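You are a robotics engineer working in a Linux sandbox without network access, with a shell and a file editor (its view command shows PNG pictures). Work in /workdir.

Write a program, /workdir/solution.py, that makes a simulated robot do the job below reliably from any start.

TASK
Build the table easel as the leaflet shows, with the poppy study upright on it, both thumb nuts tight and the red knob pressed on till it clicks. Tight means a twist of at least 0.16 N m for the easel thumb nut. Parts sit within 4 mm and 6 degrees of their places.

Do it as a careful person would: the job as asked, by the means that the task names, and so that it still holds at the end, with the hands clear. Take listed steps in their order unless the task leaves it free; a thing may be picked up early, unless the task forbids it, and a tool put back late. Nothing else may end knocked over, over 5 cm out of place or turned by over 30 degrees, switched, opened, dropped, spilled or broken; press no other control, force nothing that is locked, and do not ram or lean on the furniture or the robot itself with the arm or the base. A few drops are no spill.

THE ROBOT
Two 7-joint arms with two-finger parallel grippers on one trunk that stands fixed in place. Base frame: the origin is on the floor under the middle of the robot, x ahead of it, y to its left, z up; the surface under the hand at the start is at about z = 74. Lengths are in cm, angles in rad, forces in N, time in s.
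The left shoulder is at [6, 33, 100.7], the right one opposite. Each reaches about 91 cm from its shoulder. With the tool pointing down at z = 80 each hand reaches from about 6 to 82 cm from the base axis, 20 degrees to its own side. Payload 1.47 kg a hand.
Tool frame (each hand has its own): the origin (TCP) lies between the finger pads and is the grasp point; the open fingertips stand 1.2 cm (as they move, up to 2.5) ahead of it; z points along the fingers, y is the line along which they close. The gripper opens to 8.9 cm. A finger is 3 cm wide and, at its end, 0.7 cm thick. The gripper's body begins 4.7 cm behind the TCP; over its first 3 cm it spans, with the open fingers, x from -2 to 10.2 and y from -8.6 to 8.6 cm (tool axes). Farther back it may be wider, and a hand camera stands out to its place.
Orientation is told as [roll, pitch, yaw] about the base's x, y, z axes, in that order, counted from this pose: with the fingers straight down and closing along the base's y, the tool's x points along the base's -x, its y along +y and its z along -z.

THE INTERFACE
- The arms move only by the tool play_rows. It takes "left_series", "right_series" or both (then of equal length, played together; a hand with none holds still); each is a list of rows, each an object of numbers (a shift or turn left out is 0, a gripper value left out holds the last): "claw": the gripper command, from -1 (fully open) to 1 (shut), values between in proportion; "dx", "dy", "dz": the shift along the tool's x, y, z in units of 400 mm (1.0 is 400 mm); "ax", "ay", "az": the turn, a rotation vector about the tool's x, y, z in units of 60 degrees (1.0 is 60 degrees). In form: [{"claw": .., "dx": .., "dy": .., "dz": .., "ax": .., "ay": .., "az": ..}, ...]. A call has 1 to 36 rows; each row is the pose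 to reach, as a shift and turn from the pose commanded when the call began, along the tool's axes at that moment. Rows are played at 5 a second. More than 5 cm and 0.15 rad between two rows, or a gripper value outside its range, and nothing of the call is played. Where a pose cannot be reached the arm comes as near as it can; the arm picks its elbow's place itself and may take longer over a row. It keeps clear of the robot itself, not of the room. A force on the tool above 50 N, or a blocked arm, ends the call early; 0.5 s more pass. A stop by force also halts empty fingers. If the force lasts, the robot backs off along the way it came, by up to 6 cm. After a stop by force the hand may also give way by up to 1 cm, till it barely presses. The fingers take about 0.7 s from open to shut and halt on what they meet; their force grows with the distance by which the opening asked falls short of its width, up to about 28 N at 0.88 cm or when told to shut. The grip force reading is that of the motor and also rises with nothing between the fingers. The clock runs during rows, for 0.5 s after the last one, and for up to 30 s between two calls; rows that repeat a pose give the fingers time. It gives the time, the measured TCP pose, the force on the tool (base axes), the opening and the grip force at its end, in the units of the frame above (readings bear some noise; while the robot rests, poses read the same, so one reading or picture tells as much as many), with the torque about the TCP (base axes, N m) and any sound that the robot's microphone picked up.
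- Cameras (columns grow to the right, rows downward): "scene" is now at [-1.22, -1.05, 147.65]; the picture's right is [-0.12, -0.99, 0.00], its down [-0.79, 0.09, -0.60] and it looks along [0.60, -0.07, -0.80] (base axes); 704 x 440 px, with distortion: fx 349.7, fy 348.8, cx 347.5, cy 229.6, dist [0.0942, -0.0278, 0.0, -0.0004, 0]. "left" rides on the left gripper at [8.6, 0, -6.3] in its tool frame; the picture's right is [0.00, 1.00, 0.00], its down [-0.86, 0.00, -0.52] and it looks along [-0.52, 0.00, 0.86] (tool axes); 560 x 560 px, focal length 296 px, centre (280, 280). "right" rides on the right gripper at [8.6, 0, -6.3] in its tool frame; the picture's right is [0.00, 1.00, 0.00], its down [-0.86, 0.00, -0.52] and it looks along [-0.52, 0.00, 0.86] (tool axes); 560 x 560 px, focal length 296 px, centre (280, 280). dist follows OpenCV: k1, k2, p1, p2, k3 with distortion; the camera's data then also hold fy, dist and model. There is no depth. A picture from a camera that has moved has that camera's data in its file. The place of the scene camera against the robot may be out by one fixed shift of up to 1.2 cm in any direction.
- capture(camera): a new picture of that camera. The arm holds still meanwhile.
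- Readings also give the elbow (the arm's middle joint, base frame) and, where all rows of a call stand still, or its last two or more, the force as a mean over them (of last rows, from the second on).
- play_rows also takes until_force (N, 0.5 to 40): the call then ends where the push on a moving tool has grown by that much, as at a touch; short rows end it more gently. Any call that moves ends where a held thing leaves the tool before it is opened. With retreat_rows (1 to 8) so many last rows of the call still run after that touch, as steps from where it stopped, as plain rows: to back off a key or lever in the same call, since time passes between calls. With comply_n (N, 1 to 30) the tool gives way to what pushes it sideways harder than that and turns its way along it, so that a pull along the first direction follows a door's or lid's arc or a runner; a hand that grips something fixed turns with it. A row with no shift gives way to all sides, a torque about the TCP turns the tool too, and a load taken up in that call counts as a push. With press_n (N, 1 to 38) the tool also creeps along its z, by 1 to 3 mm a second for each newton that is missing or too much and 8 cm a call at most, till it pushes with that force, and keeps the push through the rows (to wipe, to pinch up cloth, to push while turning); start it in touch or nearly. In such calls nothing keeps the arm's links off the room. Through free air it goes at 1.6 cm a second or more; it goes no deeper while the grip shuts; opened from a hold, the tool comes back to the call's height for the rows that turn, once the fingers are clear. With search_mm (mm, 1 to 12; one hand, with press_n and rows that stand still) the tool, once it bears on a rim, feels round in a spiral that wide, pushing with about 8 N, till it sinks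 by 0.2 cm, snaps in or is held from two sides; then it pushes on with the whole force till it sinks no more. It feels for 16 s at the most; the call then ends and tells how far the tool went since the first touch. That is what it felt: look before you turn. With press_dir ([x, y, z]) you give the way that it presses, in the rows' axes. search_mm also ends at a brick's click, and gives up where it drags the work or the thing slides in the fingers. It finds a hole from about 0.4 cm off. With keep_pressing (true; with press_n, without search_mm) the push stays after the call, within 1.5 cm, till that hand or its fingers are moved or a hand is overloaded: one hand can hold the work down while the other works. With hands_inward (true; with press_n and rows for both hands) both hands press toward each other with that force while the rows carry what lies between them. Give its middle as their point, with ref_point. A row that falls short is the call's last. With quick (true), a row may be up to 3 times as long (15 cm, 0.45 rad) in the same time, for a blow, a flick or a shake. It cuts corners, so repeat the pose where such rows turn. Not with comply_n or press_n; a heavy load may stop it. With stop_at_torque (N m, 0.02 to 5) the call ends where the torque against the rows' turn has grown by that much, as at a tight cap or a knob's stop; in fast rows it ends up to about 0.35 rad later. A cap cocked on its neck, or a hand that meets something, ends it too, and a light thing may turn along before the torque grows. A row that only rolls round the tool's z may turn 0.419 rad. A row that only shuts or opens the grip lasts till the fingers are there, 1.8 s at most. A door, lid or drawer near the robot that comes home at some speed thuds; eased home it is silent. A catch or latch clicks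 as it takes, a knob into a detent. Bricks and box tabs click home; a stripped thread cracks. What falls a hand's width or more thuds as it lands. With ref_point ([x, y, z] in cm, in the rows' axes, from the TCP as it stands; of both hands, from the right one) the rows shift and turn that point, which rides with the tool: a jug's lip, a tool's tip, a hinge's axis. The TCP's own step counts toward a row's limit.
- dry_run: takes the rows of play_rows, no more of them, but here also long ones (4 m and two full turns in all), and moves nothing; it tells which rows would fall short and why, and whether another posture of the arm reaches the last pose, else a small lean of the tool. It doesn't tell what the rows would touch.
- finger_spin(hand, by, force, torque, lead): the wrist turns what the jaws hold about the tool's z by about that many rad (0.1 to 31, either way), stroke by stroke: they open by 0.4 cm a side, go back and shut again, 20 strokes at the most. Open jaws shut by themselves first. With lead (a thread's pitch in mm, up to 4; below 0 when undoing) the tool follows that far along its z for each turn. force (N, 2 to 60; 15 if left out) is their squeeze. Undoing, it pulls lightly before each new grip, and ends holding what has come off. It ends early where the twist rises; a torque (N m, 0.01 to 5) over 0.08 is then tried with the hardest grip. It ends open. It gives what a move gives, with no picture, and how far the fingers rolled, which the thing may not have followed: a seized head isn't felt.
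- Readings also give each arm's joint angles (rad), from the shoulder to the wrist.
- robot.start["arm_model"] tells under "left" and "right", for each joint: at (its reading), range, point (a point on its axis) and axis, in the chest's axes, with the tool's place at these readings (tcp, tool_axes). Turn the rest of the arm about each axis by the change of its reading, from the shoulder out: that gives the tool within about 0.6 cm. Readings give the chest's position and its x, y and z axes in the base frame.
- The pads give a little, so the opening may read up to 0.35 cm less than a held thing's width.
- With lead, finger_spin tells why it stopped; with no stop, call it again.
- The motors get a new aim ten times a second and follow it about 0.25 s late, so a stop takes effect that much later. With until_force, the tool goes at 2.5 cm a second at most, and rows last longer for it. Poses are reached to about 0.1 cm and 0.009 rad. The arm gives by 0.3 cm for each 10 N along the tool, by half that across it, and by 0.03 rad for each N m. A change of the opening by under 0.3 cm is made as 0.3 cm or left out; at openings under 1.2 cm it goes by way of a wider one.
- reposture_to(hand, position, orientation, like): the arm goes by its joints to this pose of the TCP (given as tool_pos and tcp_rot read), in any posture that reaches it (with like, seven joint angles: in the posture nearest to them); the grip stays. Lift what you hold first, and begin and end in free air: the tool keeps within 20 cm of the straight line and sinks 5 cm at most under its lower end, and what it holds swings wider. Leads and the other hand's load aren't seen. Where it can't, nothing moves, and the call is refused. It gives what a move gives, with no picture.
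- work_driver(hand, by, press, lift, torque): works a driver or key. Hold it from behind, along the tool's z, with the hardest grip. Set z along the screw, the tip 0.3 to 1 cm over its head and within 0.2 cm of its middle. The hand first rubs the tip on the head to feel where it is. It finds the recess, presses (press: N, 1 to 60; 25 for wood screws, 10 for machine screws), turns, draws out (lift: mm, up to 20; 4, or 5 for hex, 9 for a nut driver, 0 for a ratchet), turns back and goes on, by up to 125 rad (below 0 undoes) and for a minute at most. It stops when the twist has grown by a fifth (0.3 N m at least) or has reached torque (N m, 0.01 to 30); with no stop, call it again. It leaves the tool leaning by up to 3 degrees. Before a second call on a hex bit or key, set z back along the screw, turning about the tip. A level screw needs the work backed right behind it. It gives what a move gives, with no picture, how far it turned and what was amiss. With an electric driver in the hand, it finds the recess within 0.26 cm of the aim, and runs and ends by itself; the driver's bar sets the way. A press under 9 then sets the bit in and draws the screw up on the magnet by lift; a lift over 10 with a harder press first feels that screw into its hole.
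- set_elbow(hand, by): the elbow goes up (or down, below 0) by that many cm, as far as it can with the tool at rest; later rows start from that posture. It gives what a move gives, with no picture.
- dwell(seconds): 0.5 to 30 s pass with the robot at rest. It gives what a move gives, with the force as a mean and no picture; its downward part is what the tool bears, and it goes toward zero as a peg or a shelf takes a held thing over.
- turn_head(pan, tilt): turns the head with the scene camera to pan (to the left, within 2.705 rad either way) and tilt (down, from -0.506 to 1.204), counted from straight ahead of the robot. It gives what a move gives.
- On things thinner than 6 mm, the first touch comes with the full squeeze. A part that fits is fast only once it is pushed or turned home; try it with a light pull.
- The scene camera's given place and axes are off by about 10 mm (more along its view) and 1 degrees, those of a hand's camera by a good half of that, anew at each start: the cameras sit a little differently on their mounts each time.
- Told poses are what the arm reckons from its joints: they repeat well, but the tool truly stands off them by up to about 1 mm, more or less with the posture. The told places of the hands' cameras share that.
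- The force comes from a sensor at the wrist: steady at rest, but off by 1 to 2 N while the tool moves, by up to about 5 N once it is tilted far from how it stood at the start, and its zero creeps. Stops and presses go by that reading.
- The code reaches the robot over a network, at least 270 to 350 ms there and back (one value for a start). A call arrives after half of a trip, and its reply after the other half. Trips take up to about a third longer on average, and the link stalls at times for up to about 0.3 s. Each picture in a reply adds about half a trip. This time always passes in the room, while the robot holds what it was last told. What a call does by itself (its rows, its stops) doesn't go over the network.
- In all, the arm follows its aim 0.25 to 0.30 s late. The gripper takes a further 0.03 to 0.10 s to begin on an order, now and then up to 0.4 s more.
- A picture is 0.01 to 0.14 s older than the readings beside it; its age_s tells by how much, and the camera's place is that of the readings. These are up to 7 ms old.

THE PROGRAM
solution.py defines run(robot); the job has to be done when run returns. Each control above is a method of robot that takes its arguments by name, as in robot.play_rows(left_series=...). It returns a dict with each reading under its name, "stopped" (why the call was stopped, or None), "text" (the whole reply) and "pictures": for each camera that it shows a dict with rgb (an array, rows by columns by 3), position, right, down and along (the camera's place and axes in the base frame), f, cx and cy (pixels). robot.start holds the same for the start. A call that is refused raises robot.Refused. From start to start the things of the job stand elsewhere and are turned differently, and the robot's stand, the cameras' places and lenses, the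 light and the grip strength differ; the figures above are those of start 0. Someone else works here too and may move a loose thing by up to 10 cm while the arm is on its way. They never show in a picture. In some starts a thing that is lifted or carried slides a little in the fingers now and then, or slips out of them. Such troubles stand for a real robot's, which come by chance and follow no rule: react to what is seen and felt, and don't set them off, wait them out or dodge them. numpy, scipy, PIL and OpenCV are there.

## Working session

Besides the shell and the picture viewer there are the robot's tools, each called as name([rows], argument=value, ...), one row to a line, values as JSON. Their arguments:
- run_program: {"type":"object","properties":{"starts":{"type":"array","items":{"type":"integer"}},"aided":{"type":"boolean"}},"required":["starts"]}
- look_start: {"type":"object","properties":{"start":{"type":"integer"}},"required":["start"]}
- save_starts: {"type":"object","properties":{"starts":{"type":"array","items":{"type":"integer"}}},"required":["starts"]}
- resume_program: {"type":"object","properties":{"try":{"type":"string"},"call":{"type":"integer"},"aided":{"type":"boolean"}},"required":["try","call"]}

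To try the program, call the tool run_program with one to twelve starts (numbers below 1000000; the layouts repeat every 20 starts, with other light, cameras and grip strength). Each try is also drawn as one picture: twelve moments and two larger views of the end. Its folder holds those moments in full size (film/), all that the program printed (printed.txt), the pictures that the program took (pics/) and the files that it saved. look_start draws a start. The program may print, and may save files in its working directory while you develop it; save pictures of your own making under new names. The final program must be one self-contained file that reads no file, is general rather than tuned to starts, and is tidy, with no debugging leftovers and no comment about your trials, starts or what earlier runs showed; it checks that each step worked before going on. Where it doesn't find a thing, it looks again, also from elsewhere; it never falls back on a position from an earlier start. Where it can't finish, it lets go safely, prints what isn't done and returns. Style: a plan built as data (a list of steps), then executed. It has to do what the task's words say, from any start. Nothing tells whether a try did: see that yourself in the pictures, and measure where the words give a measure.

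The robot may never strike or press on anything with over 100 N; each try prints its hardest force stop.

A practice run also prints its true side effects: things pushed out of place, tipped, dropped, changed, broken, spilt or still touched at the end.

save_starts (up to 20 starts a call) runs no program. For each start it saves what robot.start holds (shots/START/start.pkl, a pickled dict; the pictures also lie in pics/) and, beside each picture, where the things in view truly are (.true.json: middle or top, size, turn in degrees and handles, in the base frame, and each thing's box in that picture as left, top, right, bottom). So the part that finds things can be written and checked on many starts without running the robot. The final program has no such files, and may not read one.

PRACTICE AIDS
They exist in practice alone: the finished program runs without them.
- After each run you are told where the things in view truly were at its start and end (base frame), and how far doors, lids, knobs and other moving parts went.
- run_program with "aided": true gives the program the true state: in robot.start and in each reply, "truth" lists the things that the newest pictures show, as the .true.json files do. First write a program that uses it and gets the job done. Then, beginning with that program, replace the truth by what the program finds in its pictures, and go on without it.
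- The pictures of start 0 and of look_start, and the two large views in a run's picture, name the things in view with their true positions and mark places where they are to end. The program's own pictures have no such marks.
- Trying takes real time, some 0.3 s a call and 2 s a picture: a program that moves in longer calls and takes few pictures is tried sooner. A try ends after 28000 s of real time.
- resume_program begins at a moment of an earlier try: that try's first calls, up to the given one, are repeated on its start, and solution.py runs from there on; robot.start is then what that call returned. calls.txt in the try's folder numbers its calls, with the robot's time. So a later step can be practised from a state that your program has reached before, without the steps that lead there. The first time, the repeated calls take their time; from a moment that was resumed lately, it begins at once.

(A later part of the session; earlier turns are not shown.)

View /workdir/runs/020_start52/film.png

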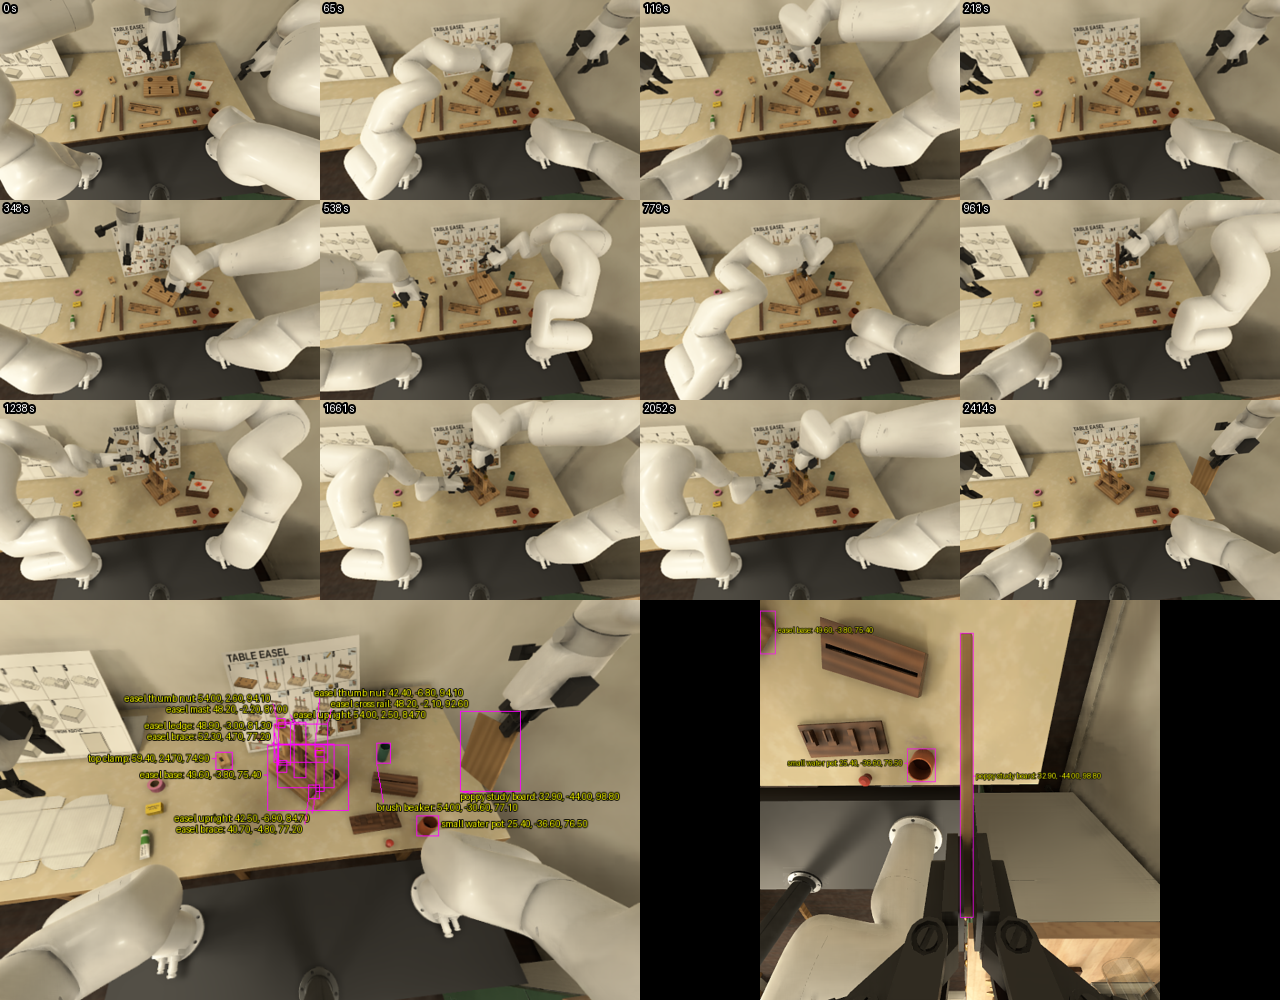

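```bash
cd /workdir; ./lg.sh 020_start52 "STEP base" 75; ./lg.sh 020_start52 "STEP right pin" 110
```

```text
 17 38.5 ==== STEP base
 17 38.5 rehearsed [ 49. -10. 0.] 12.500 [0.6 0.4 0.8 0.9 1.6 1.4 0.2 0.5 0.1 0.8 0.7 0.8 0.7 0.5 0.3 0.1 1.3 0.8]
 17 38.5 rehearsed [ 49. -10. 0.3] 12.100 [0.4 0.4 0.8 1.1 1.7 1.4 0.2 0.3 0.1 0.8 0.7 0.8 0.7 0.4 0.3 0.1 1.2 0.8]
 17 38.5 rehearsed [ 49. -13. -0.15] 13.300 [0.7 0.5 0.8 0.8 1.6 1.9 0.2 0.6 0.1 0.8 0.7 0.8 0.7 0.4 0.3 0.1 1.4 0.8]
 17 38.5 rehearsed [49. -4. -0.15] 12.800 [0.6 0.6 0.8 0.9 1.6 1.4 0.2 0.6 0.1 0.8 0.7 0.8 0.7 0.5 0.3 0.1 1.3 0.8]
 17 38.5 base track 0.684 [[ 45.621 -8.535 1.494] [ 49. -10. 0.3 ]]
 17 38.5 grasp base left 0 0.140 [ 56.366 -16.075 78.033]
 19 53.0 measured [[base [257] 1.000]] 1.000 #1
 19 53.0 off by [0.076 0.003]
 22 58.1 still there 187 0.595 #2
 23 60.0 drag 13 of 16
 29 70.5 measured [[base [257] 0.390]] 1.000 #3
 29 70.5 measured [[base [258] 0.500]] 3.000 #4
 29 70.5 measured [[base [257] 1.000]] 9.000 #5
 31 70.5 found again: base [45.894 -9.182 74.016] [-0.001 -0.001 1. ] True
 31 70.5 base track 0.161 [[ 47.447 -9.591 0.617] [ 49. -10. 0.3 ]]
 32 75.8 grasp base right 9 1.610 [47.637 1.682 77.988]
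 34 78.2 measured [[base [250] 1.000]] 1.000 #6
 34 78.2 off by [0.040 0.001]
 36 83.6 right play_rows TOUCH 10 [-0.1 0. 0.9] opening 3.870
 36 83.6 missed
 37 85.1 base track 0.160 [[ 47.45 -9.604 0.618] [ 49. -10. 0.3 ]]
 38 87.7 grasp base left 11 1.650 [ 36.035 -14.072 77.967]
 40 91.1 measured [[base [270] 1.000]] 1.000 #7
 40 91.1 off by [0.053 0.003]
 42 97.2 left play_rows TOUCH 10 [-0.2 0.4 0.7] opening 3.870
 42 97.2 missed
 51 116.0 base track 0.159 [[ 47.466 -9.574 0.617] [ 49. -10. 0.3 ]]
 52 120.2 grasp base left 9 1.630 [47.683 1.704 77.987]
 55 124.4 measured [[base [271] 0.990]] 1.000 #8
 55 124.4 off by [0.035 0.003]
 57 129.7 left play_rows TOUCH 10 [0. 0.2 1. ] opening 3.870
 57 129.7 missed
 58 131.2 base track 0.159 [[ 47.458 -9.593 0.616] [ 49. -10. 0.3 ]]
 59 133.8 grasp base right 8 1.820 [47.688 1.671 77.979]
 61 139.1 measured [[base [280] 1.000]] 1.000 #9
 61 139.1 off by [0.013 0.002]
 63 144.7 right play_rows TOUCH 10 [-0.5 0. 0.9] opening 3.930
 63 144.7 missed
 71 159.8 base track 0.159 [[ 47.471 -9.575 0.617] [ 49. -10. 0.3 ]]
 71 159.8 grasp base right 11 2.020 [ 36.071 -14.006 77.961]
 73 162.8 measured [[base [258] 1.000]] 1.000 #10
 73 162.8 off by [0.035 0.001]
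 75 168.1 right play_rows TOUCH 10 [-0.6 -0.9 1.6] opening 3.830
 75 168.1 missed
 76 170.3 base track 0.158 [[ 47.476 -9.597 0.616] [ 49. -10. 0.3 ]]
 76 170.3 grasp base right 10 2.290 [ 36.071 -14.036 77.943]
 79 176.7 measured [[base [276] 1.000]] 1.000 #11
 79 176.7 off by [0.076 0.000]
 81 181.8 right play_rows stopped in row 10 (right hand): the force on the tool passed its limit at 50 N (the readings are from after the stop); the commanded pose is now
 81 181.8 missed
 89 197.1 TROUBLE the base could not be turned
 92 199.5 measured [[base [80 319] 1.000]] 1.000 #12
 92 199.5 base track 0.159 [[ 47.468 -9.579 0.617] [ 49. -10. 0.3 ]]
 93 203.8 grasp base left 8 2.360 [47.686 1.691 78.077]
 95 207.3 measured [[base [269] 1.000]] 1.000 #13
 95 207.3 off by [0.118 0.002]
 97 212.7 left play_rows TOUCH 10 [-0.3 -0.1 0.7] opening 3.830
 97 212.7 missed
 98 214.2 base track 0.159 [[ 47.456 -9.624 0.617] [ 49. -10. 0.3 ]]
 99 217.5 grasp base right 9 2.610 [47.653 1.6 78.009]
 101 220.6 measured [[base [253] 1.000]] 1.000 #14
 101 220.6 off by [0.061 0.003]
 103 226.7 right play_rows TOUCH 10 [-0.1 -0.1 0.8] opening 3.830
 103 226.7 missed
 111 241.9 base track 0.158 [[ 47.481 -9.571 0.617] [ 49. -10. 0.3 ]]
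 112 245.2 grasp base left 9 2.630 [47.699 1.714 78. ]
 115 250.0 measured [[base [269] 0.990]] 1.000 #15
 115 250.0 off by [0.112 0.003]
 117 256.0 left play_rows TOUCH 10 [ 0. -0.4 1. ] opening 3.870
 117 256.0 missed
 118 257.5 base track 0.158 [[ 47.467 -9.629 0.617] [ 49. -10. 0.3 ]]
 118 257.5 grasp base left 11 2.540 [ 36.065 -14.104 77.998]
 121 261.6 measured [[base [278] 1.000]] 1.000 #16
 121 261.6 off by [0.073 0.003]
 368 729.9 ==== STEP right pin
 368 729.9 grasp pin left 1 1.290 [ 26.324 -20.928 77.615]
 373 742.1 measured [[pin [51] 0.920]] 1.000 #107
 373 742.1 off by [0.059 0.001]
 376 748.0 still there 53 0.868 #108
 379 751.4 measured [[pin [16] 0.810]] 1.000 #109
 379 751.4 measured [[pin [16] 0.810]] 3.000 #110
 379 751.4 measured [[pin [16] 0.690]] 9.000 #111
 379 751.4 in hand [-0.017 -0.024 -0.012 0. -0.001 0.001]
 379 751.4 seating left 2.550 [0 -6.400 0]
 381 756.9 viewpoints 43 1 [4.098]
 383 756.9 measured [[pin [19 0] 0.950] [upright [21 0] 0.900] [base [138 0] 0.990]] 1.000 #112
 383 756.9 in hand [-0.018 -0.01 -0.011 -0.001 -0. -0.005]
 383 756.9 line up [[-0.111 -3.049 -0.178]] [-0.004 -0.002 0.008]
 384 760.7 pushed -0.530 of -0.450
 386 760.7 measured [[pin [20 0] 0.850] [upright [20 0] 0.950] [base [184 0] 0.990]] 1.000 #113
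 386 760.7 in hand [-0.011 -0.039 -0.014 -0.001 0. -0.002]
 386 760.7 line up [[-0.128 -0.556 0.099]] [ 0.009 -0. 0.004]
 387 764.0 pushed -0.440 of -0.450
 389 764.0 measured [[pin [20 0] 0.900] [upright [21 0] 0.950] [base [180 0] 0.990]] 1.000 #114
 389 764.0 in hand [-0.01 -0.037 -0.013 -0.001 0. -0.003]
 389 764.0 line up [[-0.049 -0.438 0.064]] [0.001 0.004 0.005]
 390 767.9 left play_rows TOUCH 9 [ 0. -1.6 -1.2] opening 0.750
 390 767.9 pushed 0.070 of 0.600
 392 771.4 left play_rows TOUCH 8 [-0.1 -1.3 -0.7] opening 0.750
 392 771.4 pushed 0.080 of 0.600
 394 774.9 left play_rows TOUCH 8 [-0.8 -0.7 -1.1] opening 0.750
 394 774.9 pushed 0.120 of 0.600
 396 778.7 left play_rows TOUCH 9 [-0.3 -0.7 -0.9] opening 0.750
 396 778.7 pushed 0.190 of 0.600
 398 782.8 left play_rows TOUCH 10 [-0.6 -1.1 -0.7] opening 0.750
 398 782.8 pushed 0.290 of 0.600
 400 786.5 left play_rows TOUCH 8 [-0.4 -1.3 -0.7] opening 0.750
 400 786.5 pushed 0.310 of 0.600
 402 790.4 left play_rows TOUCH 9 [-0.5 -1.1 -1.3] opening 0.750
 402 790.4 pushed 0.350 of 0.600
 404 794.1 left play_rows TOUCH 8 [-0.4 -1.2 -1.2] opening 0.750
 404 794.1 pushed 0.390 of 0.600
 405 796.2 left play_rows TOUCH 6 [-0.4 -0.7 -0.7] opening 0.750
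 405 796.2 pushed 1.080 of 2.900
 406 798.5 pushed 2.710 of 2.900
 407 801.0 pushed 3.320 of 3.400
 407 801.0 left 0.084
 412 806.1 measured [[base [256 0] 0.250]] 1.000 #115
 412 806.1 measured [[base [263 0] 0.300]] 3.000 #116
 412 806.1 measured [[base [256 0] 0.440]] 9.000 #117
 414 806.1 found again: base [48.421 -8.036 74.005] [-0. -0. 1.] True
 416 806.1 measured [[pin [25 0] 0.210] [base [255 0] 0.980]] 1.000 #118
 416 806.1 measured [[pin [22 0] 0.230] [base [255 0] 0.980]] 3.000 #119
 416 806.1 measured [[pin [22 0] 0.270] [base [255 0] 0.980]] 9.000 #120
 416 806.1 seated right pin [ 0.016 -0.005 0.013 0.001 0. 0.002] share 0.207 0.500 True
 416 806.1 viewpoints 112 8 [13.822 14.427 14.74 ]
 421 821.3 measured [[pin [24 0 34] 0.430] [base [255 0 249] 0.960]] 1.000 #121
 421 821.3 measured [[pin [24 0 34] 0.470] [base [255 0 249] 0.960]] 3.000 #122
 421 821.3 measured [[pin [24 0 34] 0.450] [base [255 0 249] 0.960]] 9.000 #123
 421 821.3 seated right pin [ 0.102 -0.033 -0.012 -0.001 -0. -0.03 ] share 0.427 0.500 True
 421 821.3 viewpoints 59 9 [ 9.605 10.23 10.255]
 425 831.6 measured [[pin [24 0 32 32] 0.400] [base [255 0 249 185] 0.960]] 1.000 #124
 425 831.6 measured [[pin [23 0 34 30] 0.390] [base [255 0 249 185] 0.960]] 3.000 #125
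 425 831.6 measured [[pin [25 0 36 28] 0.390] [base [255 0 249 185] 0.960]] 9.000 #126
 425 831.6 seated right pin [ 0.057 -0.037 -0.042 0.006 0. -0.059] share 0.400 0.500 True
 425 831.6 STATE right pin
 425 831.6 ==== STEP left pin
 425 831.6 grasp pin left 1 1.020 [ 26.155 -17.123 77.61 ]
 428 836.4 measured [[pin [51] 0.900]] 1.000 #127
 428 836.4 off by [0.114 0.005]
 431 841.5 still there 55 0.855 #128
 434 845.1 measured [[pin [18] 0.780]] 1.000 #129
 434 845.1 measured [[pin [17] 0.820]] 3.000 #130
 434 845.1 measured [[pin [17] 0.760]] 9.000 #131
 434 845.1 in hand [-0.06 -0.004 -0.043 0. -0.002 0.002]
 434 845.1 seating left 1.290 [0 -6.400 0]
 436 849.8 viewpoints 17 5 [2.414 5.793 6.172]
 438 849.8 measured [[pin [22 9] 0.940] [upright [12 73] 0.920] [base [135 82] 0.980]] 1.000 #132
 438 849.8 in hand [-0.065 -0.019 -0.027 0.001 0.001 0.005]
 438 849.8 line up [[0.007 -2.965 0.007]] [-0.002 -0.005 -0.006]
 439 853.5 pushed -0.410 of -0.450
 441 853.5 measured [[pin [17 8] 0.920] [upright [14 72] 0.930] [base [171 79] 0.980]] 1.000 #133
 441 853.5 in hand [-0.06 -0.023 -0.04 0.001 -0.002 0.004]
 441 853.5 line up [[0.004 -0.471 0.023]] [0.004 0.001 0.003]
 442 858.1 pushed 0.560 of 0.600
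 443 860.5 pushed 2.950 of 2.900
 444 862.6 pushed 3.380 of 3.400
 444 862.6 left 0.024
 449 867.4 measured [[base [247 118] 0.980]] 1.000 #134
 449 867.4 measured [[pin [27 13] 0.870] [base [248 118] 0.970]] 1.000 #135
 449 867.4 seated left pin [ 0.01 -0.005 -0. 0.004 0. 0.01 ] share 0.873 0.500 True
 449 867.4 STATE left pin
 449 867.4 ==== STEP ledge
 449 867.4 grasp ledge right 0 0.260 [34.873 7.214 76.587]
 454 877.6 measured [[ledge [492] 0.890]] 1.000 #136
 454 877.6 off by [0.105 0.004]
 457 882.8 still there 551 0.936 #137
 460 886.7 measured [[ledge [519] 0.950]] 1.000 #138
 460 886.7 in hand [-0.06 -0.027 0.01 0.006 -0. 0.002]
 460 886.7 seating right 0.140 [0 0 16]
 462 891.9 viewpoints 92 31 [2.748 2.881 2.884]
 466 896.4 measured [[ledge [519 267] 0.910] [upright [44 88] 0.880] [upright [22 103] 0.870] [base [87 186] 0.970]] 1.000 #139
 466 896.4 in hand [-0.058 -0.033 0.014 0.011 0.001 0.004]
 466 896.4 line up [[-0.011 -3.196 3.754] [-0.010 -3.387 3.690]] [-0.001 -0.004 0.013]
 467 901.5 pushed -0.510 of -0.450
 469 901.5 measured [[ledge [517 249] 0.890] [upright [49 66] 0.800] [upright [2 84] 0.950] [base [63 187] 0.970]] 1.000 #140
 469 901.5 in hand [-0.059 -0.032 0.023 0.007 0.002 0.003]
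 469 901.5 line up [[-0.041 0.065 0.490] [-0.041 0.038 0.516]] [0.001 0.002 0.002]
 470 906.1 pushed 0.550 of 0.600
 471 913.0 pushed 9.270 of 9.300
 472 915.3 pushed 9.760 of 9.800
 472 915.3 left 0.035
 477 919.7 measured [[base [119 279] 0.950]] 1.000 #141
 477 919.7 measured [[ledge [274 392] 0.740] [base [147 279] 0.950]] 1.000 #142
```

```bash
cd /workdir; ./lg.sh 020_start53 "STEP right washer" 110
```

```text
 391 656.7 ==== STEP right washer
 391 656.7 grasp washer left 0 0.550 [ 33.615 -22.683 77.872]
 395 666.1 measured [[washer [43] 0.910]] 1.000 #144
 395 666.1 off by [0.083 0.000]
 398 671.9 still there 54 0.981 #145
 401 675.3 measured [[washer [52] 0.980]] 1.000 #146
 401 675.3 in hand [-0.08 0.072 -0.067 0.001 -0.003 -0. ]
 401 675.3 seating left 0.870 [0 0 4]
 403 679.0 viewpoints 103 31 [2.943 2.973 3.032]
 406 682.7 measured [[washer [54 2] 0.970] [upright [51 62] 0.870] [base [147 142] 0.970]] 1.000 #147
 406 682.7 in hand [-0.05 0.076 -0.091 -0.001 -0.001 -0. ]
 406 682.7 line up [[0.055 -0.014 3.127]] [-0.004 0.001 -0.002]
 407 686.1 pushed -0.520 of -0.450
 409 686.1 measured [[washer [52 0] 0.960] [upright [64 50] 0.940] [base [159 140] 0.980]] 1.000 #148
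 409 686.1 in hand [-0.08 0.071 -0.064 0.001 -0.002 -0. ]
 409 686.1 line up [[-0.121 -0.086 0.564]] [-0.002 0. -0.003]
 410 688.5 pushed -0.510 of -0.450
 412 688.5 measured [[washer [53 0] 0.960] [upright [60 53] 0.920] [base [159 142] 0.970]] 1.000 #149
 412 688.5 in hand [-0.08 0.073 -0.066 0.001 -0.002 -0. ]
 412 688.5 line up [[0.089 0.016 0.499]] [-0.002 0.001 -0.002]
 413 693.0 pushed 0.560 of 0.600
 414 694.5 pushed 0.700 of 0.750
 414 694.5 left 0.048
 419 698.7 measured [[base [149 140] 0.810]] 1.000 #150
 419 698.7 measured [[washer [49 36] 0.910] [base [147 141] 0.960]] 1.000 #151
 419 698.7 seated right washer [ 0.024 0.007 -0.037 -0.001 0.003 -0. ] share 0.908 0.500 True
 419 698.7 STATE right washer
 419 698.7 ==== STEP left washer
 419 698.7 grasp washer left 0 0.470 [ 31.867 -25.931 77.807]
 423 706.3 measured [[washer [43] 0.880]] 1.000 #152
 423 706.3 off by [0.108 0.000]
 426 712.1 still there 54 0.981 #153
 429 716.1 measured [[washer [53] 0.980]] 1.000 #154
 429 716.1 in hand [-0.002 0.023 -0.027 0.001 -0.003 0. ]
 429 716.1 seating left 0.660 [0 0 4]
 431 719.8 viewpoints 108 31 [3.3 3.579 5.492]
 434 722.7 measured [[washer [52 0] 1.000] [upright [33 68] 0.800] [base [137 92] 0.990]] 1.000 #155
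 434 722.7 in hand [ 0.012 0.018 -0.025 -0.001 -0.005 0. ]
 434 722.7 line up [[0.197 0.041 3.183]] [-0. 0.007 -0.004]
 435 726.9 pushed -0.480 of -0.450
 437 726.9 measured [[washer [51 0] 0.980] [upright [39 56] 0.840] [base [116 93] 0.980]] 1.000 #156
 437 726.9 in hand [ 0.01 0.017 -0.024 -0.001 -0.005 0. ]
 437 726.9 line up [[-0.030 0.016 0.460]] [ 0. -0.004 -0.003]
 438 731.3 pushed 0.560 of 0.600
 439 732.8 pushed 0.730 of 0.750
 439 732.8 left 0.020
 444 737.0 measured [[base [138 92] 0.730]] 1.000 #157
 444 737.0 measured [[washer [51 26] 0.990] [base [140 94] 0.980]] 1.000 #158
 444 737.0 seated left washer [-0.015 0.003 -0.021 0.004 0.008 -0. ] share 0.987 0.500 True
 444 737.0 STATE left washer
 444 737.0 ==== STEP right thumb nut
 444 737.0 grasp nut right 0 0.120 [ 53.407 -30.408 76.811]
 446 740.7 measured [[nut [50] 1.000]] 1.000 #159
 446 740.7 off by [0.145 0.000]
 449 745.2 still there 75 0.959 #160
 452 748.8 measured [[nut [58] 0.920]] 1.000 #161
 452 748.8 in hand [ 0.009 0.004 0.012 0.001 -0.006 -0. ]
 452 748.8 seating right 0.690 [0 0 4]
 456 757.8 viewpoints 100 31 [2.751 2.842 2.976]
 459 763.2 measured [[nut [59 5] 0.810] [upright [38 97] 0.270] [base [166 32] 0.360]] 1.000 #162
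 459 763.2 measured [[nut [57 3] 0.830] [upright [40 106] 0.360] [base [150 32] 0.640]] 3.000 #163
 459 763.2 measured [[nut [58 3] 0.790] [upright [38 156] 0.590] [base [194 88] 0.720]] 9.000 #164
 459 763.2 in hand [ 0.188 -0.008 -0.167 0.002 0.011 0. ]
 459 763.2 line up [[-3.054 -1.533 2.262]] [-0.004 0.017 0.097]
 460 767.7 pushed -0.420 of -0.450
 462 767.7 measured [[nut [58 12] 0.890] [upright [84 141] 0.600] [base [112 46] 0.840]] 1.000 #165
 462 767.7 measured [[nut [58 12] 0.890] [upright [84 140] 0.620] [base [112 45] 0.830]] 3.000 #166
 462 767.7 measured [[nut [58 12] 0.890] [upright [85 139] 0.620] [base [112 46] 0.820]] 9.000 #167
 462 767.7 in hand [-0.084 0.007 0.078 -0. -0.005 -0. ]
 462 767.7 line up [[0.033 0.063 0.234]] [ 0.003 0.002 -0.005]
 463 772.4 pushed 0.690 of 0.700
 464 793.5 right finger_spin the grip shut on nothing force [-0.2 -0.4 0.9] opening 0.000
 464 793.5 SPIN [62.68 -6.44 97.17] 5.061 2 thud
 465 795.9 right finger_spin the jaws are shut, and hold nothing force [-0.3 -0.5 0.7] opening 0.000
 465 795.9 SPIN [62.68 -6.44 97.17] 0.000 0 None
 466 798.2 right finger_spin the jaws are shut, and hold nothing force [-0.3 -0.6 0.7] opening 0.000
 466 798.2 SPIN [62.67 -6.43 97.17] 0.000 0 None
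 467 800.6 right finger_spin the jaws are shut, and hold nothing force [-0.4 -0.5 0.6] opening 0.000
 467 800.6 SPIN [62.67 -6.43 97.17] 0.000 0 None
 471 803.4 measured [[base [44 133] 0.840]] 1.000 #168
 471 803.4 measured [[nut [39 55] 0.310] [base [46 130] 0.930]] 1.000 #169
 471 803.4 measured [[nut [36 54] 0.460] [base [46 130] 0.920]] 3.000 #170
 471 803.4 measured [[nut [44 54] 0.460] [base [46 130] 0.920]] 9.000 #171
 471 803.4 seated right thumb nut [-0.014 -0.16 -0.629 -0.002 0.003 0. ] share 0.462 0.500 False
 471 803.4 viewpoints 250 31 [ 9.928 10.437 10.621]
 472 803.4 measured [[nut [35 55 55] 0.270] [base [48 127 133] 0.940]] 1.000 #172
 472 803.4 measured [[nut [36 55 56] 0.590] [base [48 127 133] 0.940]] 3.000 #173
 472 803.4 measured [[nut [21 32 32] 0.440] [base [48 127 133] 0.940]] 9.000 #174
 472 803.4 seated right thumb nut [ 0.092 0.138 -0.585 -0.007 0.004 0. ] share 0.588 0.500 False
 472 803.4 viewpoints 165 31 [11.259 11.727 11.777]
 475 810.8 measured [[nut [37 57 57 61] 0.320] [base [44 133 139 124] 0.930]] 1.000 #175
 475 810.8 measured [[nut [37 53 53 60] 0.420] [base [44 133 139 124] 0.930]] 3.000 #176
 475 810.8 measured [[nut [17 23 23 29] 0.540] [base [44 133 139 124] 0.930]] 9.000 #177
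 475 810.8 seated right thumb nut [-0.007 -0.194 -0.658 -0. 0.006 0. ] share 0.415 0.500 False
 475 810.8 GAVE UP Traceback (most recent call last):
<run_path>.Impasse: the nut does not get tight
```

```bash
cd /workdir; cat src/f_parts.py
```

```text
# ---------------------------------------------------------------------------- the parts

def base_shape():
    arc = [(11.5, 7.55), (11.37, 7.87), (11.05, 8.0)]
    half = arc + [(-x, y) for x, y in arc[::-1]]
    shape = Shape().prism(half + [(-x, -y) for x, y in half], "z", 0, 2.8, ends=(False, True))
    for x in (-7.5, 7.5):
        shape.window(x, 2, 2.8, 0.84, 0.84).window(x, 5.05, 2.8, 0.54, 1.84)
    shape.ring((-7, -5, 2.8), Z, 2.27, hole=True).ring((7, -5, 2.8), Z, 1.87, hole=True)
    return shape.window(0, 2, 2.8, 1.04, 0.54).solid((-11.5, -8, 0), (11.5, 8, 2.8))


def upright_shape():
    shape = Shape().block((-0.8, -0.8, 0), (0.8, 0.8, 17.3)).rod(0.27, 17.3, 19.7, ends=(False, True))
    for side in (-Y, Y):
        shape.ring(0.8 * side + 5.6 * Z, side, 0.44, hole=True).mark("dark", side, 0.8 * side + 5.6 * Z)
    for side in (-X, X, -Y, Y):
        shape.mark("white", side, 18.2 * Z, 18.7 * Z, 19.2 * Z)
    for side in (-X, X):
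        shape.mark("beech", side, 0.8 * side + 5.6 * Z)
    return shape


def mast_shape():
    shape = Shape().block((-1, -0.5, 0), (1, 0.5, 23.6)).rod(0.3, 23.6, 24.4, ends=(False, True))
    for side in (-Y, Y):
        shape.mark("beech", side, 0.2 * side + 24.05 * Z)
    return shape


def study_shape():
    shape = Shape().block((-6.2, -0.25, 0), (6.2, 0.25, 13.8))
    return shape.mark("poppy", -Y, (-2, -0.25, 10), (-1, -0.25, 9), (2.5, -0.25, 7))


def brace_shape():
    outline = [(-1.55, 0), (2, 0), (2, 2.4), (-1, 4.8), (-2, 4.8), (-2, 2.05), (-1.55, 2.05)]
    shape = Shape().prism(outline, "x", -0.5, 0.5)
    shape.solid((-0.5, -1.55, 0), (0.5, 2, 2.4)).solid((-0.5, -2, 2.05), (0.5, -1, 4.8))
    slope = Boxes.of(((-0.5, 0, -1.8), (0.5, 3.84, 0))).at(shift(0, -1, 4.8) @ turn(X, -0.6747))
    shape.hull += slope
    shape.core += slope.grown(-0.04)
    return shape


def ledge_shape():
    outline = [(-2.55, 0), (2.55, 0), (2.55, 1.4), (-0.75, 1.4), (-0.75, 2.2), (-1.25, 2.2),
               (-1.25, 1.4), (-2.05, 1.4), (-2.05, 2.2), (-2.55, 2.2)]
    shape = Shape().prism(outline, "x", -10, 10)
    shape.slab((-10, -2.55, 0), (10, 2.55, 1.4),
               (-7.5, 0.95, 0.88, 0.88), (0, 0.95, 1.09, 0.59), (7.5, 0.95, 0.88, 0.88))
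    return shape.solid((-10, -2.55, 1.3), (10, -2.05, 2.2)).solid((-10, -1.25, 1.3), (10, -0.75, 2.2))


def rail_shape():
    shape = Shape().prism([(-1.2, 0), (1.2, 0), (1.2, 1.2), (-1.2, 1.2)], "x", -9.2, 9.2)
    for x, (z, face) in itertools.product((-7.5, 7.5), ((0, -Z), (1.2, Z))):
        shape.ring((x, 0, z), face, 0.38, hole=True)
    return shape.slab((-9.2, -1.2, 0), (9.2, 1.2, 1.2), (0, 0, 1.09, 0.59))


def clamp_shape():
    outline = [(-1.85, 0), (-1.3, 0), (-1.3, 0.6), (1.15, 0.6), (1.15, 0), (1.85, 0), (1.85, 1.8),
               (-1.85, 1.8)]
    shape = Shape().prism(outline, "x", -2.6, 2.6)
    shape.slab((-2.6, -1.85, 0.6), (2.6, 1.85, 1.8), (0, 0.5, 1.06, 0.56))
    shape.solid((-2.6, -1.85, 0), (2.6, -1.3, 0.7)).solid((-2.6, 1.15, 0), (2.6, 1.85, 0.7))
    return shape.mark("dark", Z, (0, 0.6, 1.8)).mark("beech", Z, (0, -0.6, 1.8))


def washer_shape():
    return Shape().rod(1.0, 0, 0.3).ring(0 * Z, -Z, 0.34, hole=True).ring(0.3 * Z, Z, 0.34, hole=True)


def nut_shape():
    shape = Shape().rod(1.17, 0.37, 1.3).rod(0.55, 0, 0.37, ends=(True, False))
    return shape.ring(0 * Z, -Z, 0.3, hole=True).ring(1.3 * Z, Z, 0.3, hole=True)


def cup_shape(radius, height, inner):
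    return Shape().rod(radius, 0, height).ring((0, 0, height), Z, inner, hole=True)


def knob_shape():
    profile = (0.89, 0), (0.89, 0.96), (1.03, 1.35), (1.09, 1.77), (0.49, 2.29)
    shape = Shape().ring(0 * Z, -Z, 0.89).ring(0 * Z, -Z, 0.32, hole=True)
    shape.ring(1.77 * Z, Z, 1.09, faces=((0.75, 0.66), (-0.14, 1)))
    shape.ring(2.29 * Z, Z, 0.49, faces=((1, 0), (0.75, 0.66)))
    for bottom, top in zip(profile, profile[1:]):
        shape.cone(bottom, top)
    return shape


def pin_shape():
    shape = Shape().rod(0.4, -2.52, 2.52, axis=Y)
    return shape.ring(2.6 * Y, Y, 0.32, hole=True).ring(-2.6 * Y, -Y, 0.32, hole=True)


def tray_shape():
    shape = Shape().block((-7.4, -3, 0), (7.4, 3, 0.6))
    for x in (-5.7, -1.9):
        shape.solid((x - 0.7, -0.55, 0.6), (x + 0.7, 2.3, 1.6))
    for x in (1.9, 5.7):
        shape.block((x - 0.5, -2, 0.6), (x + 0.5, 2, 1.5))
    return shape


def leaflet_shape():
    slope = shift(0, 0, 0.5) @ turn(X, -0.495)
    shape = Shape().line((-21, 0, 0.5), (21, 0, 0.5), -Y, -Y)
    for x in (-21, 21):
        shape.line((x, 0, 0.5), moved(slope, (x, 0, 20)), Z - Y, Z - Y)
    shape.hull = Boxes.of(((-21.2, 0, 0), (21.2, 2, 31))).at(slope) + Boxes.of(((-21.2, 0, 0), (21.2, 15, 1)))
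    shape.core = shape.hull.grown(-0.4)
    return shape


SPARE = 6    # grips that cost this much serve only to carry a part, not to build it in


@dataclass(eq=False)
class Grip:
    """The tool's pose in a part's frame, the part's width there, how unwelcome the grip is, how
    far each finger opens, and how much farther the fingertips feel for what the part lies on."""
    T: np.ndarray
    width: float
    cost: float
    play: float = 0.7
    dip: float = 0.0


def grips(points, pointing, cameras, width, leans, cost=0.0, play=0.7, dip=0.0, corner=False):
    """Grips whose fingertips reach as deep as a point, with the camera on one of the given sides.

    leans maps each lean about the line of closing to its cost; below 0 the hand leans toward the
    camera. With corner, a leaning fingertip has its leading corner near the point.
    """
    found = []
    for point, camera, (lean, extra) in itertools.product(points, cameras, leans.items()):
        square = pose(point, np.column_stack([camera, np.cross(pointing, camera), pointing]))
        tip = shift(corner * 0.7 * np.sign(lean), 0, -TIP_CORNER * abs(np.sin(lean)))
        T = square @ tip @ turn(Y, lean) @ shift(0, 0, -finger_reach(width))
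        found.append(Grip(T, width, cost + extra, play, dip))
    return found


def slanted(point, side, width, top=Z):
    """Grips from between a side and the top, to turn a part that lies with one of them up so that
    the other is."""
    return (grips([point], -side, (top,), width, {-0.6: SPARE})
            + grips([point], -side, (-top,), width, {0.98: SPARE}))


@dataclass(eq=False)
class Kind:
    """A sort of thing: its look, its grips, the ways in which it can lie (the usual one first),
    and either the turns that change nothing about it or the axis about which it is round."""
    name: str
    shape: Shape
    colour: str
    grips: list = ()
    lies: tuple = (SAME,)
    turns: tuple = (SAME,)
    axis: np.ndarray = None

    def __post_init__(self):
        self.rests = []
        for T in self.lies:
            corners = self.shape.body.at(T).corners().reshape(-1, 3)
            middle = (corners.min(0) + corners.max(0)) / 2
            self.rests.append(shift(-middle[0], -middle[1], -corners[:, 2].min()) @ T)
        corners = self.shape.body.corners().reshape(-1, 3)
        self.middle, self.half = (corners.min(0) + corners.max(0)) / 2, np.ptp(corners, axis=0) / 2
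        self.swing = np.minimum(0.5 / np.sqrt((self.half ** 2).sum() - self.half ** 2), 0.25)
        if self.half.max() < 4:
            self.grips = [*self.grips, *(g for rest in self.rests[1:] for g in self.plain_grips(rest))]
        if self.axis is not None:
            self.turns = [T @ turn(self.axis, k * PI / 8) for T in self.turns for k in range(16)]

    def plain_grips(self, rest):
        """Grips from straight above on the thing as it lies, to take it out of a tight place."""
        size = np.ptp(self.shape.body.at(rest).corners().reshape(-1, 3), axis=0)
        tips = [max(size[2] / 2 - 1.2, 0.15) * Z]
        return [Grip(inv(rest) @ grip.T, grip.width, grip.cost, grip.play)
                for side, width in ((X, size[1]), (Y, size[0]))
                for grip in grips(tips, -Z, (side, -side), width, {0: SPARE + 2}, play=0.5)]

    def like(self, A, B, cm, rad):
        """Whether two poses of this kind of thing are much the same."""
        agreement = np.einsum("ij,kij->k", A[:3, :3], B[:3, :3] @ np.array(self.turns)[:, :3, :3])
        return (np.linalg.norm(moved(A, self.middle) - moved(B, self.middle)) < cm
                and agreement.max() > 1 + 2 * np.cos(rad))

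    def suited(self, wishes, rest):
        """Those of the wishes (arm, grip) that come from above when it lies in that way."""
        return {(arm, grip): cost for (arm, grip), cost in wishes.items()
                if (rest @ np.array(self.turns) @ grip.T)[:, 2, 2].min() < -0.4}

    def stands_round(self, T):
        """Whether it is round about the vertical in a pose."""
        return self.axis is not None and abs(T[2, :3] @ self.axis) > 0.9

    def settled(self, T):
        """The axes of the pose, tipped into the nearest way of lying if that is near."""
        turns = np.array(self.turns)[:, :3, :3]
        ups = np.vstack([turns @ rest[2, :3] for rest in self.rests])
        up = ups[(ups @ T[2, :3]).argmax()]
        tilt = np.arccos(min(up @ T[2, :3], 1))
        if 0.08 < tilt < 0.6:
            return turn(unit(np.cross(T[:3, :3] @ up, Z)), tilt)[:3, :3] @ T[:3, :3]
        return None


HALF_TURN = (SAME, turn(Z, PI))
ON_BACK, ON_SIDE, OVER = turn(X, -PI / 2), turn(Y, PI / 2), turn(Y, PI)
FAR = {0.55: SPARE, 0.8: SPARE + 0.5, 1.0: SPARE + 1}    # leans that fetch a thing from far off
LEANS = {0: 0, 0.3: 0.5, -0.3: 0.5}
CUPS = {0.35: 0, 0.6: 0.3, -0.35: 0.5, 0: 0.5, -0.6: 0.8, 0.85: 0.8, -0.85: 1.2}
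POSTS = {-0.26: 0, -0.1: 0.6, -0.45: 1.0}

KINDS = {kind.name: kind for kind in (
    Kind("base", base_shape(), "beech", (
        grips([(-7, -7.3, 1.5)], -Z, (X, -X), 1.4, {0: 0, 0.25: 1}, play=1.1)
        + grips([(-10.05, -5, 1.5)], -Z, (Y, -Y), 2.9, {0: 0, 0.25: 1}, play=1.1)
        + grips([(9.77, 5.05, 1.5), (-9.77, 5.05, 1.5)], -Z, (Y, -Y), 3.46, {0: 1.5}, play=0.21))),
    Kind("leaflet", leaflet_shape(), "white"),
    Kind("tray", tray_shape(), "walnut"),
    Kind("stand", Shape().block((-6.9, -3, 0), (6.9, 3, 3.3)), "walnut"),
    Kind("study", study_shape(), "white",
         grips([(-3.5, 0, 12.1), (3.5, 0, 12.1)], -Z, (X, -X), 0.5, LEANS), (ON_BACK,)),
    Kind("ledge", ledge_shape(), "beech", (
        grips([(4.25, 0, 0.15)], -Z, (X,), 5.1, {0.2: 0})
        + grips([(-4.25, 0, 0.15)], -Z, (-X,), 5.1, {0.2: 0})
        + grips([(x, 0, 0.2) for x in (-4, 0, 4)], -Z, (X, -X), 5.1, LEANS, SPARE)
        + grips([(x, -1.65, 1.52) for x in (-4, 0, 4)], -Z, (X, -X), 1.8, {0: 3}, SPARE, 0.45)
        + grips([(x, 0, 0.9) for x in (-5, -2, 2, 5)], Z, (X, -X), 5.1, {0: 0}, SPARE)
        + grips([(x, 0.4, 0.7) for x in (-4, 4)], -Y, (X, -X), 1.4, {0: 0}, SPARE)
        + grips([(x, -0.4, 1.1) for x in (-4, 4)], Y, (X, -X), 2.2, {0: 0}, SPARE)),
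        (SAME, OVER @ turn(X, 0.238), ON_BACK, inv(ON_BACK))),
    Kind("rail", rail_shape(), "beech", (
        grips([(-3.75, 0, 0.2), (3.75, 0, 0.2)], -Z, (X,), 2.4, {0: 0, 0.25: 0.5, -0.25: 0.7})
        + grips([(-3.75, 0.8, 0.6), (3.75, 0.8, 0.6)], Y, (X,), 1.2, LEANS, SPARE)),
        (SAME, ON_BACK), HALF_TURN + tuple(shift(0, 0, 1.2) @ OVER @ T for T in HALF_TURN)),
    Kind("upright", upright_shape(), "beech", (
        grips([(0, 0.6, 9), (0, 0.6, 11)], Y, (Z,), 1.6, POSTS)
        + grips([(0.6, 0, 9)], X, (Z,), 1.6, POSTS, 1)
        + grips([(0, 0.6, z) for z in (4, 9, 14)], Y, (Z, -Z), 1.6, {0: 0, 0.5: 0.5}, SPARE)
        + grips([(0.6, 0, z) for z in (4, 9, 14)], X, (Z, -Z), 1.6, {0: 0, 0.5: 0.5}, SPARE)),
        (ON_BACK, ON_SIDE @ ON_BACK), HALF_TURN),
    Kind("mast", mast_shape(), "walnut", (
        grips([(0, 0.35, 11.5), (0, 0.35, 13.5)], Y, (Z,), 2.0, POSTS)
        + grips([(0, 0.35, z) for z in (7, 12, 17)], Y, (Z, -Z), 2.0, {0: 0, 0.4: 0.5}, SPARE)
        + grips([(0.7, 0, z) for z in (7, 17)], X, (Z, -Z), 1.0, {0: 0}, SPARE)),
        (ON_BACK, ON_SIDE @ ON_BACK), HALF_TURN),
    Kind("clamp", clamp_shape(), "beech", (
        grips([(0, 0, 0.75)], -Z, (Y, -Y), 5.2, LEANS, 0.3)
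        + grips([(0, 0, 0.2)], -Z, (X, -X), 3.7, {**LEANS, **FAR})
        + grips([(0, 0, 0.2)], -Z, (Y, -Y), 5.2, FAR)
        + grips([(0, 0, 1.55)], Z, (X, -X), 3.7, LEANS, SPARE)
        + grips([(0, 0, 1.55)], Z, (Y, -Y), 5.2, LEANS, SPARE)),
        (SAME, OVER, ON_BACK, inv(ON_BACK), ON_SIDE, inv(ON_SIDE))),
    Kind("brace", brace_shape(), "walnut", (
        grips([(0, -0.1, 2.3)], -Z, (Y,), 1.0, {-0.46: 0, -0.62: 0.4})
        + grips([(0, -0.1, 2.3)], -Z, (-Y,), 1.0, {0.46: 1.5, 0.7: 0.8})
        + grips([(0, 0, 1.5)], -Z, (Y, -Y), 1.0, {0: SPARE, **FAR})
        + slanted((-0.35, 0, 1.45), X, 4.0) + slanted((0.35, 0, 1.45), -X, 4.0)),
        (SAME, ON_SIDE, inv(ON_SIDE), ON_BACK)),
    Kind("pot", cup_shape(2.18, 5.0, 1.94), "clay", (
        grips([(0, 0, 2.3)], -Z, (X,), 4.4, CUPS) + grips([(0, 0, 2.0)], Z, (X,), 4.4, LEANS, SPARE)),
        (SAME, ON_BACK, OVER), axis=Z),
    Kind("beaker", cup_shape(1.77, 6.2, 1.53), "green", (
        grips([(0, 0, 2.6)], -Z, (X,), 3.6, CUPS) + grips([(0, 0, 2.2)], Z, (X,), 3.6, LEANS, SPARE)),
        (SAME, ON_BACK, OVER), axis=Z),
    Kind("knob", knob_shape(), "red", (
        grips([(0, 0, 0.7)], -Z, (X,), 2.2, {0: 0}, corner=True)
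        + grips([(0, 0, 0.3)], -Z, (X,), 2.2, FAR, corner=True) + slanted((-0.75, 0, 1.3), X, 2.2)),
        (SAME, turn(X, 0.11) @ ON_BACK), axis=Z),
    Kind("nut", nut_shape(), "brass", (
        grips([(0, 0, 0.25)], -Z, (X,), 2.35, {0: 0, **FAR}, corner=True)
        + slanted((-1.0, 0, 1.2), X, 2.35) + slanted((-1.0, 0, 0.25), X, 2.35, -Z)),
        (SAME, ON_BACK, OVER), axis=Z),
    Kind("washer", washer_shape(), "white", (
        grips([(0, 0, -0.2)], -Z, (X,), 2.0, {0: 0}, play=0.4)
        + grips([(0, 0, 0.15)], -Z, (X,), 2.0, {0: 3}, play=0.4, dip=0.35)),
        turns=(SAME, shift(0, 0, 0.3) @ OVER), axis=Z),
    Kind("pin", pin_shape(), "brass", (
        grips([(0, -2.35, -1.25)], -Z, (-Y,), 0.8, {-0.44: 0}, play=0.5)
        + grips([(0, -2.6, -1.1)], -Z, (-Y,), 0.8, {-0.2: 0.6, 0: 1.2}, play=0.5)
        + grips([(0, y, -0.2) for y in (-3.1, -2.5, 0)], -Z, (Y, -Y), 0.8, {0: SPARE}, play=0.4,
                dip=0.3)),
        turns=HALF_TURN, axis=Y))}
HOLDERS = dict(stand=[("study", shift(0, 0, 0.6))],
               tray=[("pin", shift(-5.7, 0, 2)), ("pin", shift(-1.9, 0, 2)),
                     ("washer", shift(1.9, 0, 1.5)), ("washer", shift(5.7, 0, 1.5))])
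```

```bash
cd /workdir; awk '$1>=450 && $1<=460' runs/020_start53/dbg.txt | cut -c1-200 | sed 's/  */ /g'; sed -n 450,460p runs/020_start53/calls.txt | cut -c1-300; ./lg.sh 020_start61 "STEP right pin" 90
```

```text
 450 747.1 right play_rows None force [-0.1 -0.8 0.6] opening 2.240
 451 748.8 right play_rows None force [-0.3 -0.4 0.2] opening 2.240
 452 748.8 measured [[nut [58] 0.920]] 1.000 #161
 452 748.8 in hand [ 0.009 0.004 0.012 0.001 -0.006 -0. ]
 452 748.8 seating right 0.690 [0 0 4]
 453 750.6 left reposture_to None force [-0.5 0. -0.2] opening 8.880
 454 753.6 left reposture_to None force [-0.4 -0.1 0.1] opening 8.880
 455 755.1 right reposture_to None force [ 0.1 -0.3 0. ] opening 2.240
 456 757.8 right reposture_to None force [-0.3 -0.5 -0.2] opening 2.240
 456 757.8 viewpoints 100 31 [2.751 2.842 2.976]
 457 763.2 left reposture_to None force [1. 2.2 1.2] opening 8.880
 459 763.2 measured [[nut [59 5] 0.810] [upright [38 97] 0.270] [base [166 32] 0.360]] 1.000 #162
 459 763.2 measured [[nut [57 3] 0.830] [upright [40 106] 0.360] [base [150 32] 0.640]] 3.000 #163
 459 763.2 measured [[nut [58 3] 0.790] [upright [38 156] 0.590] [base [194 88] 0.720]] 9.000 #164
 459 763.2 in hand [ 0.188 -0.008 -0.167 0.002 0.011 0. ]
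 459 763.2 line up [[-3.054 -1.533 2.262]] [-0.004 0.017 0.097]
 460 767.7 right play_rows None force [ 0. -0.3 0.2] opening 2.240
 460 767.7 pushed -0.420 of -0.450
450 748.8 s play_rows
451 749.2 s capture
452 750.6 s reposture_to
453 753.6 s reposture_to
454 755.1 s reposture_to
455 757.8 s reposture_to
456 763.2 s reposture_to
457 763.5 s capture
458 764.1 s capture
459 767.7 s play_rows
460 768.0 s capture
 195 358.8 ==== STEP right pin
 195 358.8 grasp pin right 1 3.260 [ 29.661 -31.994 77.634]
 198 367.1 measured [[pin [51] 0.860]] 1.000 #61
 198 367.1 off by [0.032 0.001]
 201 373.2 still there 54 0.852 #62
 204 377.0 measured [[pin [20] 0.900]] 1.000 #63
 204 377.0 in hand [-0.044 -0.068 -0.02 -0.001 -0.003 -0.002]
 204 377.0 seating right 0.970 [0 -6.400 0]
 206 380.5 refused reposture_to it found no way there; nothing moved
 207 384.5 right reposture_to stopped (right hand): the held thing left the tool; the commanded pose is now the measured one force [-0.8 0. 1.1] opening 0.000
 207 384.5 TROUBLE the pin slipped out of the fingers
 211 387.8 measured [[base [243 149] 0.900]] 1.000 #64
 219 402.4 found again: pin [ 54.231 -23.867 74.499] [ 0.941 0.065 -0.332] False
 219 402.4 measured [[base [236 146 177 204 174] 0.960]] 1.000 #65
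 219 402.4 measured [[stand [29 4 74 80 81] 0.900]] 1.000 #66
 219 402.4 measured [[study [50 0 60 71 58] 0.950]] 1.000 #67
 219 402.4 measured [[tray [38 0 125 100 108] 0.810]] 1.000 #68
 219 402.4 measured [[pin [12 0 19 20 19] 0.700]] 1.000 #69
 219 402.4 measured [[pin [12 0 19 20 19] 0.710]] 3.000 #70
 219 402.4 measured [[pin [12 0 19 20 19] 0.700]] 9.000 #71
 219 402.4 measured [[washer [0 0 17 16 16] 0.920]] 1.000 #72
 219 402.4 measured [[washer [0 0 17 15 16] 0.880]] 1.000 #73
 219 402.4 measured [[ledge [0 13 27 0 63] 0.960]] 1.000 #74
 219 402.4 measured [[rail [73 0 28 63 0] 0.980]] 1.000 #75
 219 402.4 measured [[mast [0 31 66 41 70] 0.940]] 1.000 #76
 219 402.4 measured [[clamp [0 37 51 54 41] 0.890]] 1.000 #77
 219 402.4 measured [[pot [41 0 44 57 65] 0.820]] 1.000 #78
 219 402.4 measured [[beaker [21 0 0 0 23] 0.820]] 1.000 #79
 219 402.4 measured [[knob [0 25 26 27 27] 0.780]] 1.000 #80
 219 402.4 measured [[nut [25 0 23 21 22] 0.930]] 1.000 #81
 219 402.4 measured [[nut [0 0 19 0 19] 0.920]] 1.000 #82
 219 402.4 relay pin
 219 402.4 grasp pin right 3 6.070 [ 56.057 -21.557 77.017]
 221 407.0 measured [[pin [55] 0.840]] 1.000 #83
 221 407.0 off by [0.104 0.010]
 224 413.7 still there 95 0.553 #84
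 228 419.6 measured [[pin [79] 0.790]] 1.000 #85
 228 419.6 measured [[pin [77] 0.910]] 3.000 #86
 228 419.6 in hand [-0.027 -0.052 0.336 0. 0.058 -0.011]
 232 428.0 measured [[pin [77] 0.930]] 1.000 #87
 232 428.0 in hand [-0.002 -0.052 -0.001 0. -0.002 -0.012]
 235 435.8 right play_rows TOUCH 10 [-0.2 1.2 0.3] opening 0.790
 237 438.8 grasp pin right 1 3.120 [ 29.614 -31.991 77.624]
 241 445.6 measured [[pin [47] 0.200]] 1.000 #88
 241 445.6 measured [[pin [52] 0.260]] 3.000 #89
 241 445.6 measured [[pin [55] 0.190]] 9.000 #90
 249 464.2 found again: pin [ 30.786 -37.103 76.024] [ 0.603 -0.01 -0.798] False
 249 464.2 measured [[base [59 21 162 171 94] 0.040]] 1.000 #91
 249 464.2 measured [[base [70 21 177 178 108] 0.060]] 3.000 #92
 249 464.2 measured [[base [74 24 168 139 102] 0.090]] 9.000 #93
 249 464.2 review: base is doubtful
 249 464.2 measured [[stand [28 15 77 24 80] 0.840]] 1.000 #94
 249 464.2 measured [[study [18 0 64 0 56] 0.880]] 1.000 #95
 249 464.2 measured [[tray [26 31 129 132 121] 0.170]] 1.000 #96
 249 464.2 measured [[tray [22 29 120 123 108] 0.330]] 3.000 #97
 249 464.2 measured [[tray [14 0 108 97 117] 0.500]] 9.000 #98
 249 464.2 review: tray is doubtful
 249 464.2 measured [[pin [13 29 24 24 21] 0.050]] 1.000 #99
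 249 464.2 measured [[pin [11 25 22 22 19] 0.050]] 3.000 #100
 249 464.2 measured [[pin [7 22 20 23 23] 0.440]] 9.000 #101
 249 464.2 review: pin is doubtful
 249 464.2 measured [[washer [5 0 17 18 13] 0.320]] 1.000 #102
 249 464.2 measured [[washer [6 0 16 18 13] 0.460]] 3.000 #103
 249 464.2 measured [[washer [6 0 16 14 18] 0.430]] 9.000 #104
 249 464.2 review: washer is doubtful
 249 464.2 measured [[washer [8 0 19 19 19] 0.500]] 1.000 #105
 249 464.2 measured [[washer [7 0 19 19 19] 0.480]] 3.000 #106
 249 464.2 measured [[washer [2 0 10 9 14] 0.540]] 9.000 #107
 249 464.2 review: washer is doubtful
 249 464.2 measured [[ledge [167 0 0 0 51] 0.960]] 1.000 #108
 249 464.2 measured [[rail [54 10 99 103 84] 0.050]] 1.000 #109
 249 464.2 measured [[rail [53 0 70 103 84] 0.100]] 3.000 #110
 249 464.2 measured [[rail [47 0 34 85 70] 0.420]] 9.000 #111
 249 464.2 review: rail is doubtful
 249 464.2 measured [[mast [85 0 58 0 91] 0.990]] 1.000 #112
 249 464.2 measured [[clamp [0 6 13 0 4] 0.960]] 1.000 #113
 249 464.2 measured [[pot [25 11 67 61 65] 0.780]] 1.000 #114
 249 464.2 measured [[beaker [18 0 50 45 54] 0.830]] 1.000 #115
 249 464.2 measured [[knob [0 17 24 25 22] 0.900]] 1.000 #116
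 249 464.2 measured [[nut [12 38 23 23 23] 0.930]] 1.000 #117
 249 464.2 measured [[nut [7 0 18 16 17] 0.500]] 1.000 #118
 249 464.2 measured [[nut [7 0 18 16 17] 0.510]] 3.000 #119
 249 464.2 measured [[nut [7 0 18 16 19] 0.530]] 9.000 #120
 249 464.2 review: nut is doubtful
 249 464.2 grasp pin right 1 2.980 [ 28.007 -42.049 77.72 ]
 252 481.3 measured [[pin [50] 0.850]] 1.000 #121
 252 481.3 off by [0.206 0.023]
 255 488.0 still there 55 0.891 #122
 258 491.7 measured [[pin [26] 0.810]] 1.000 #123
 258 491.7 measured [[pin [21] 0.900]] 3.000 #124
```

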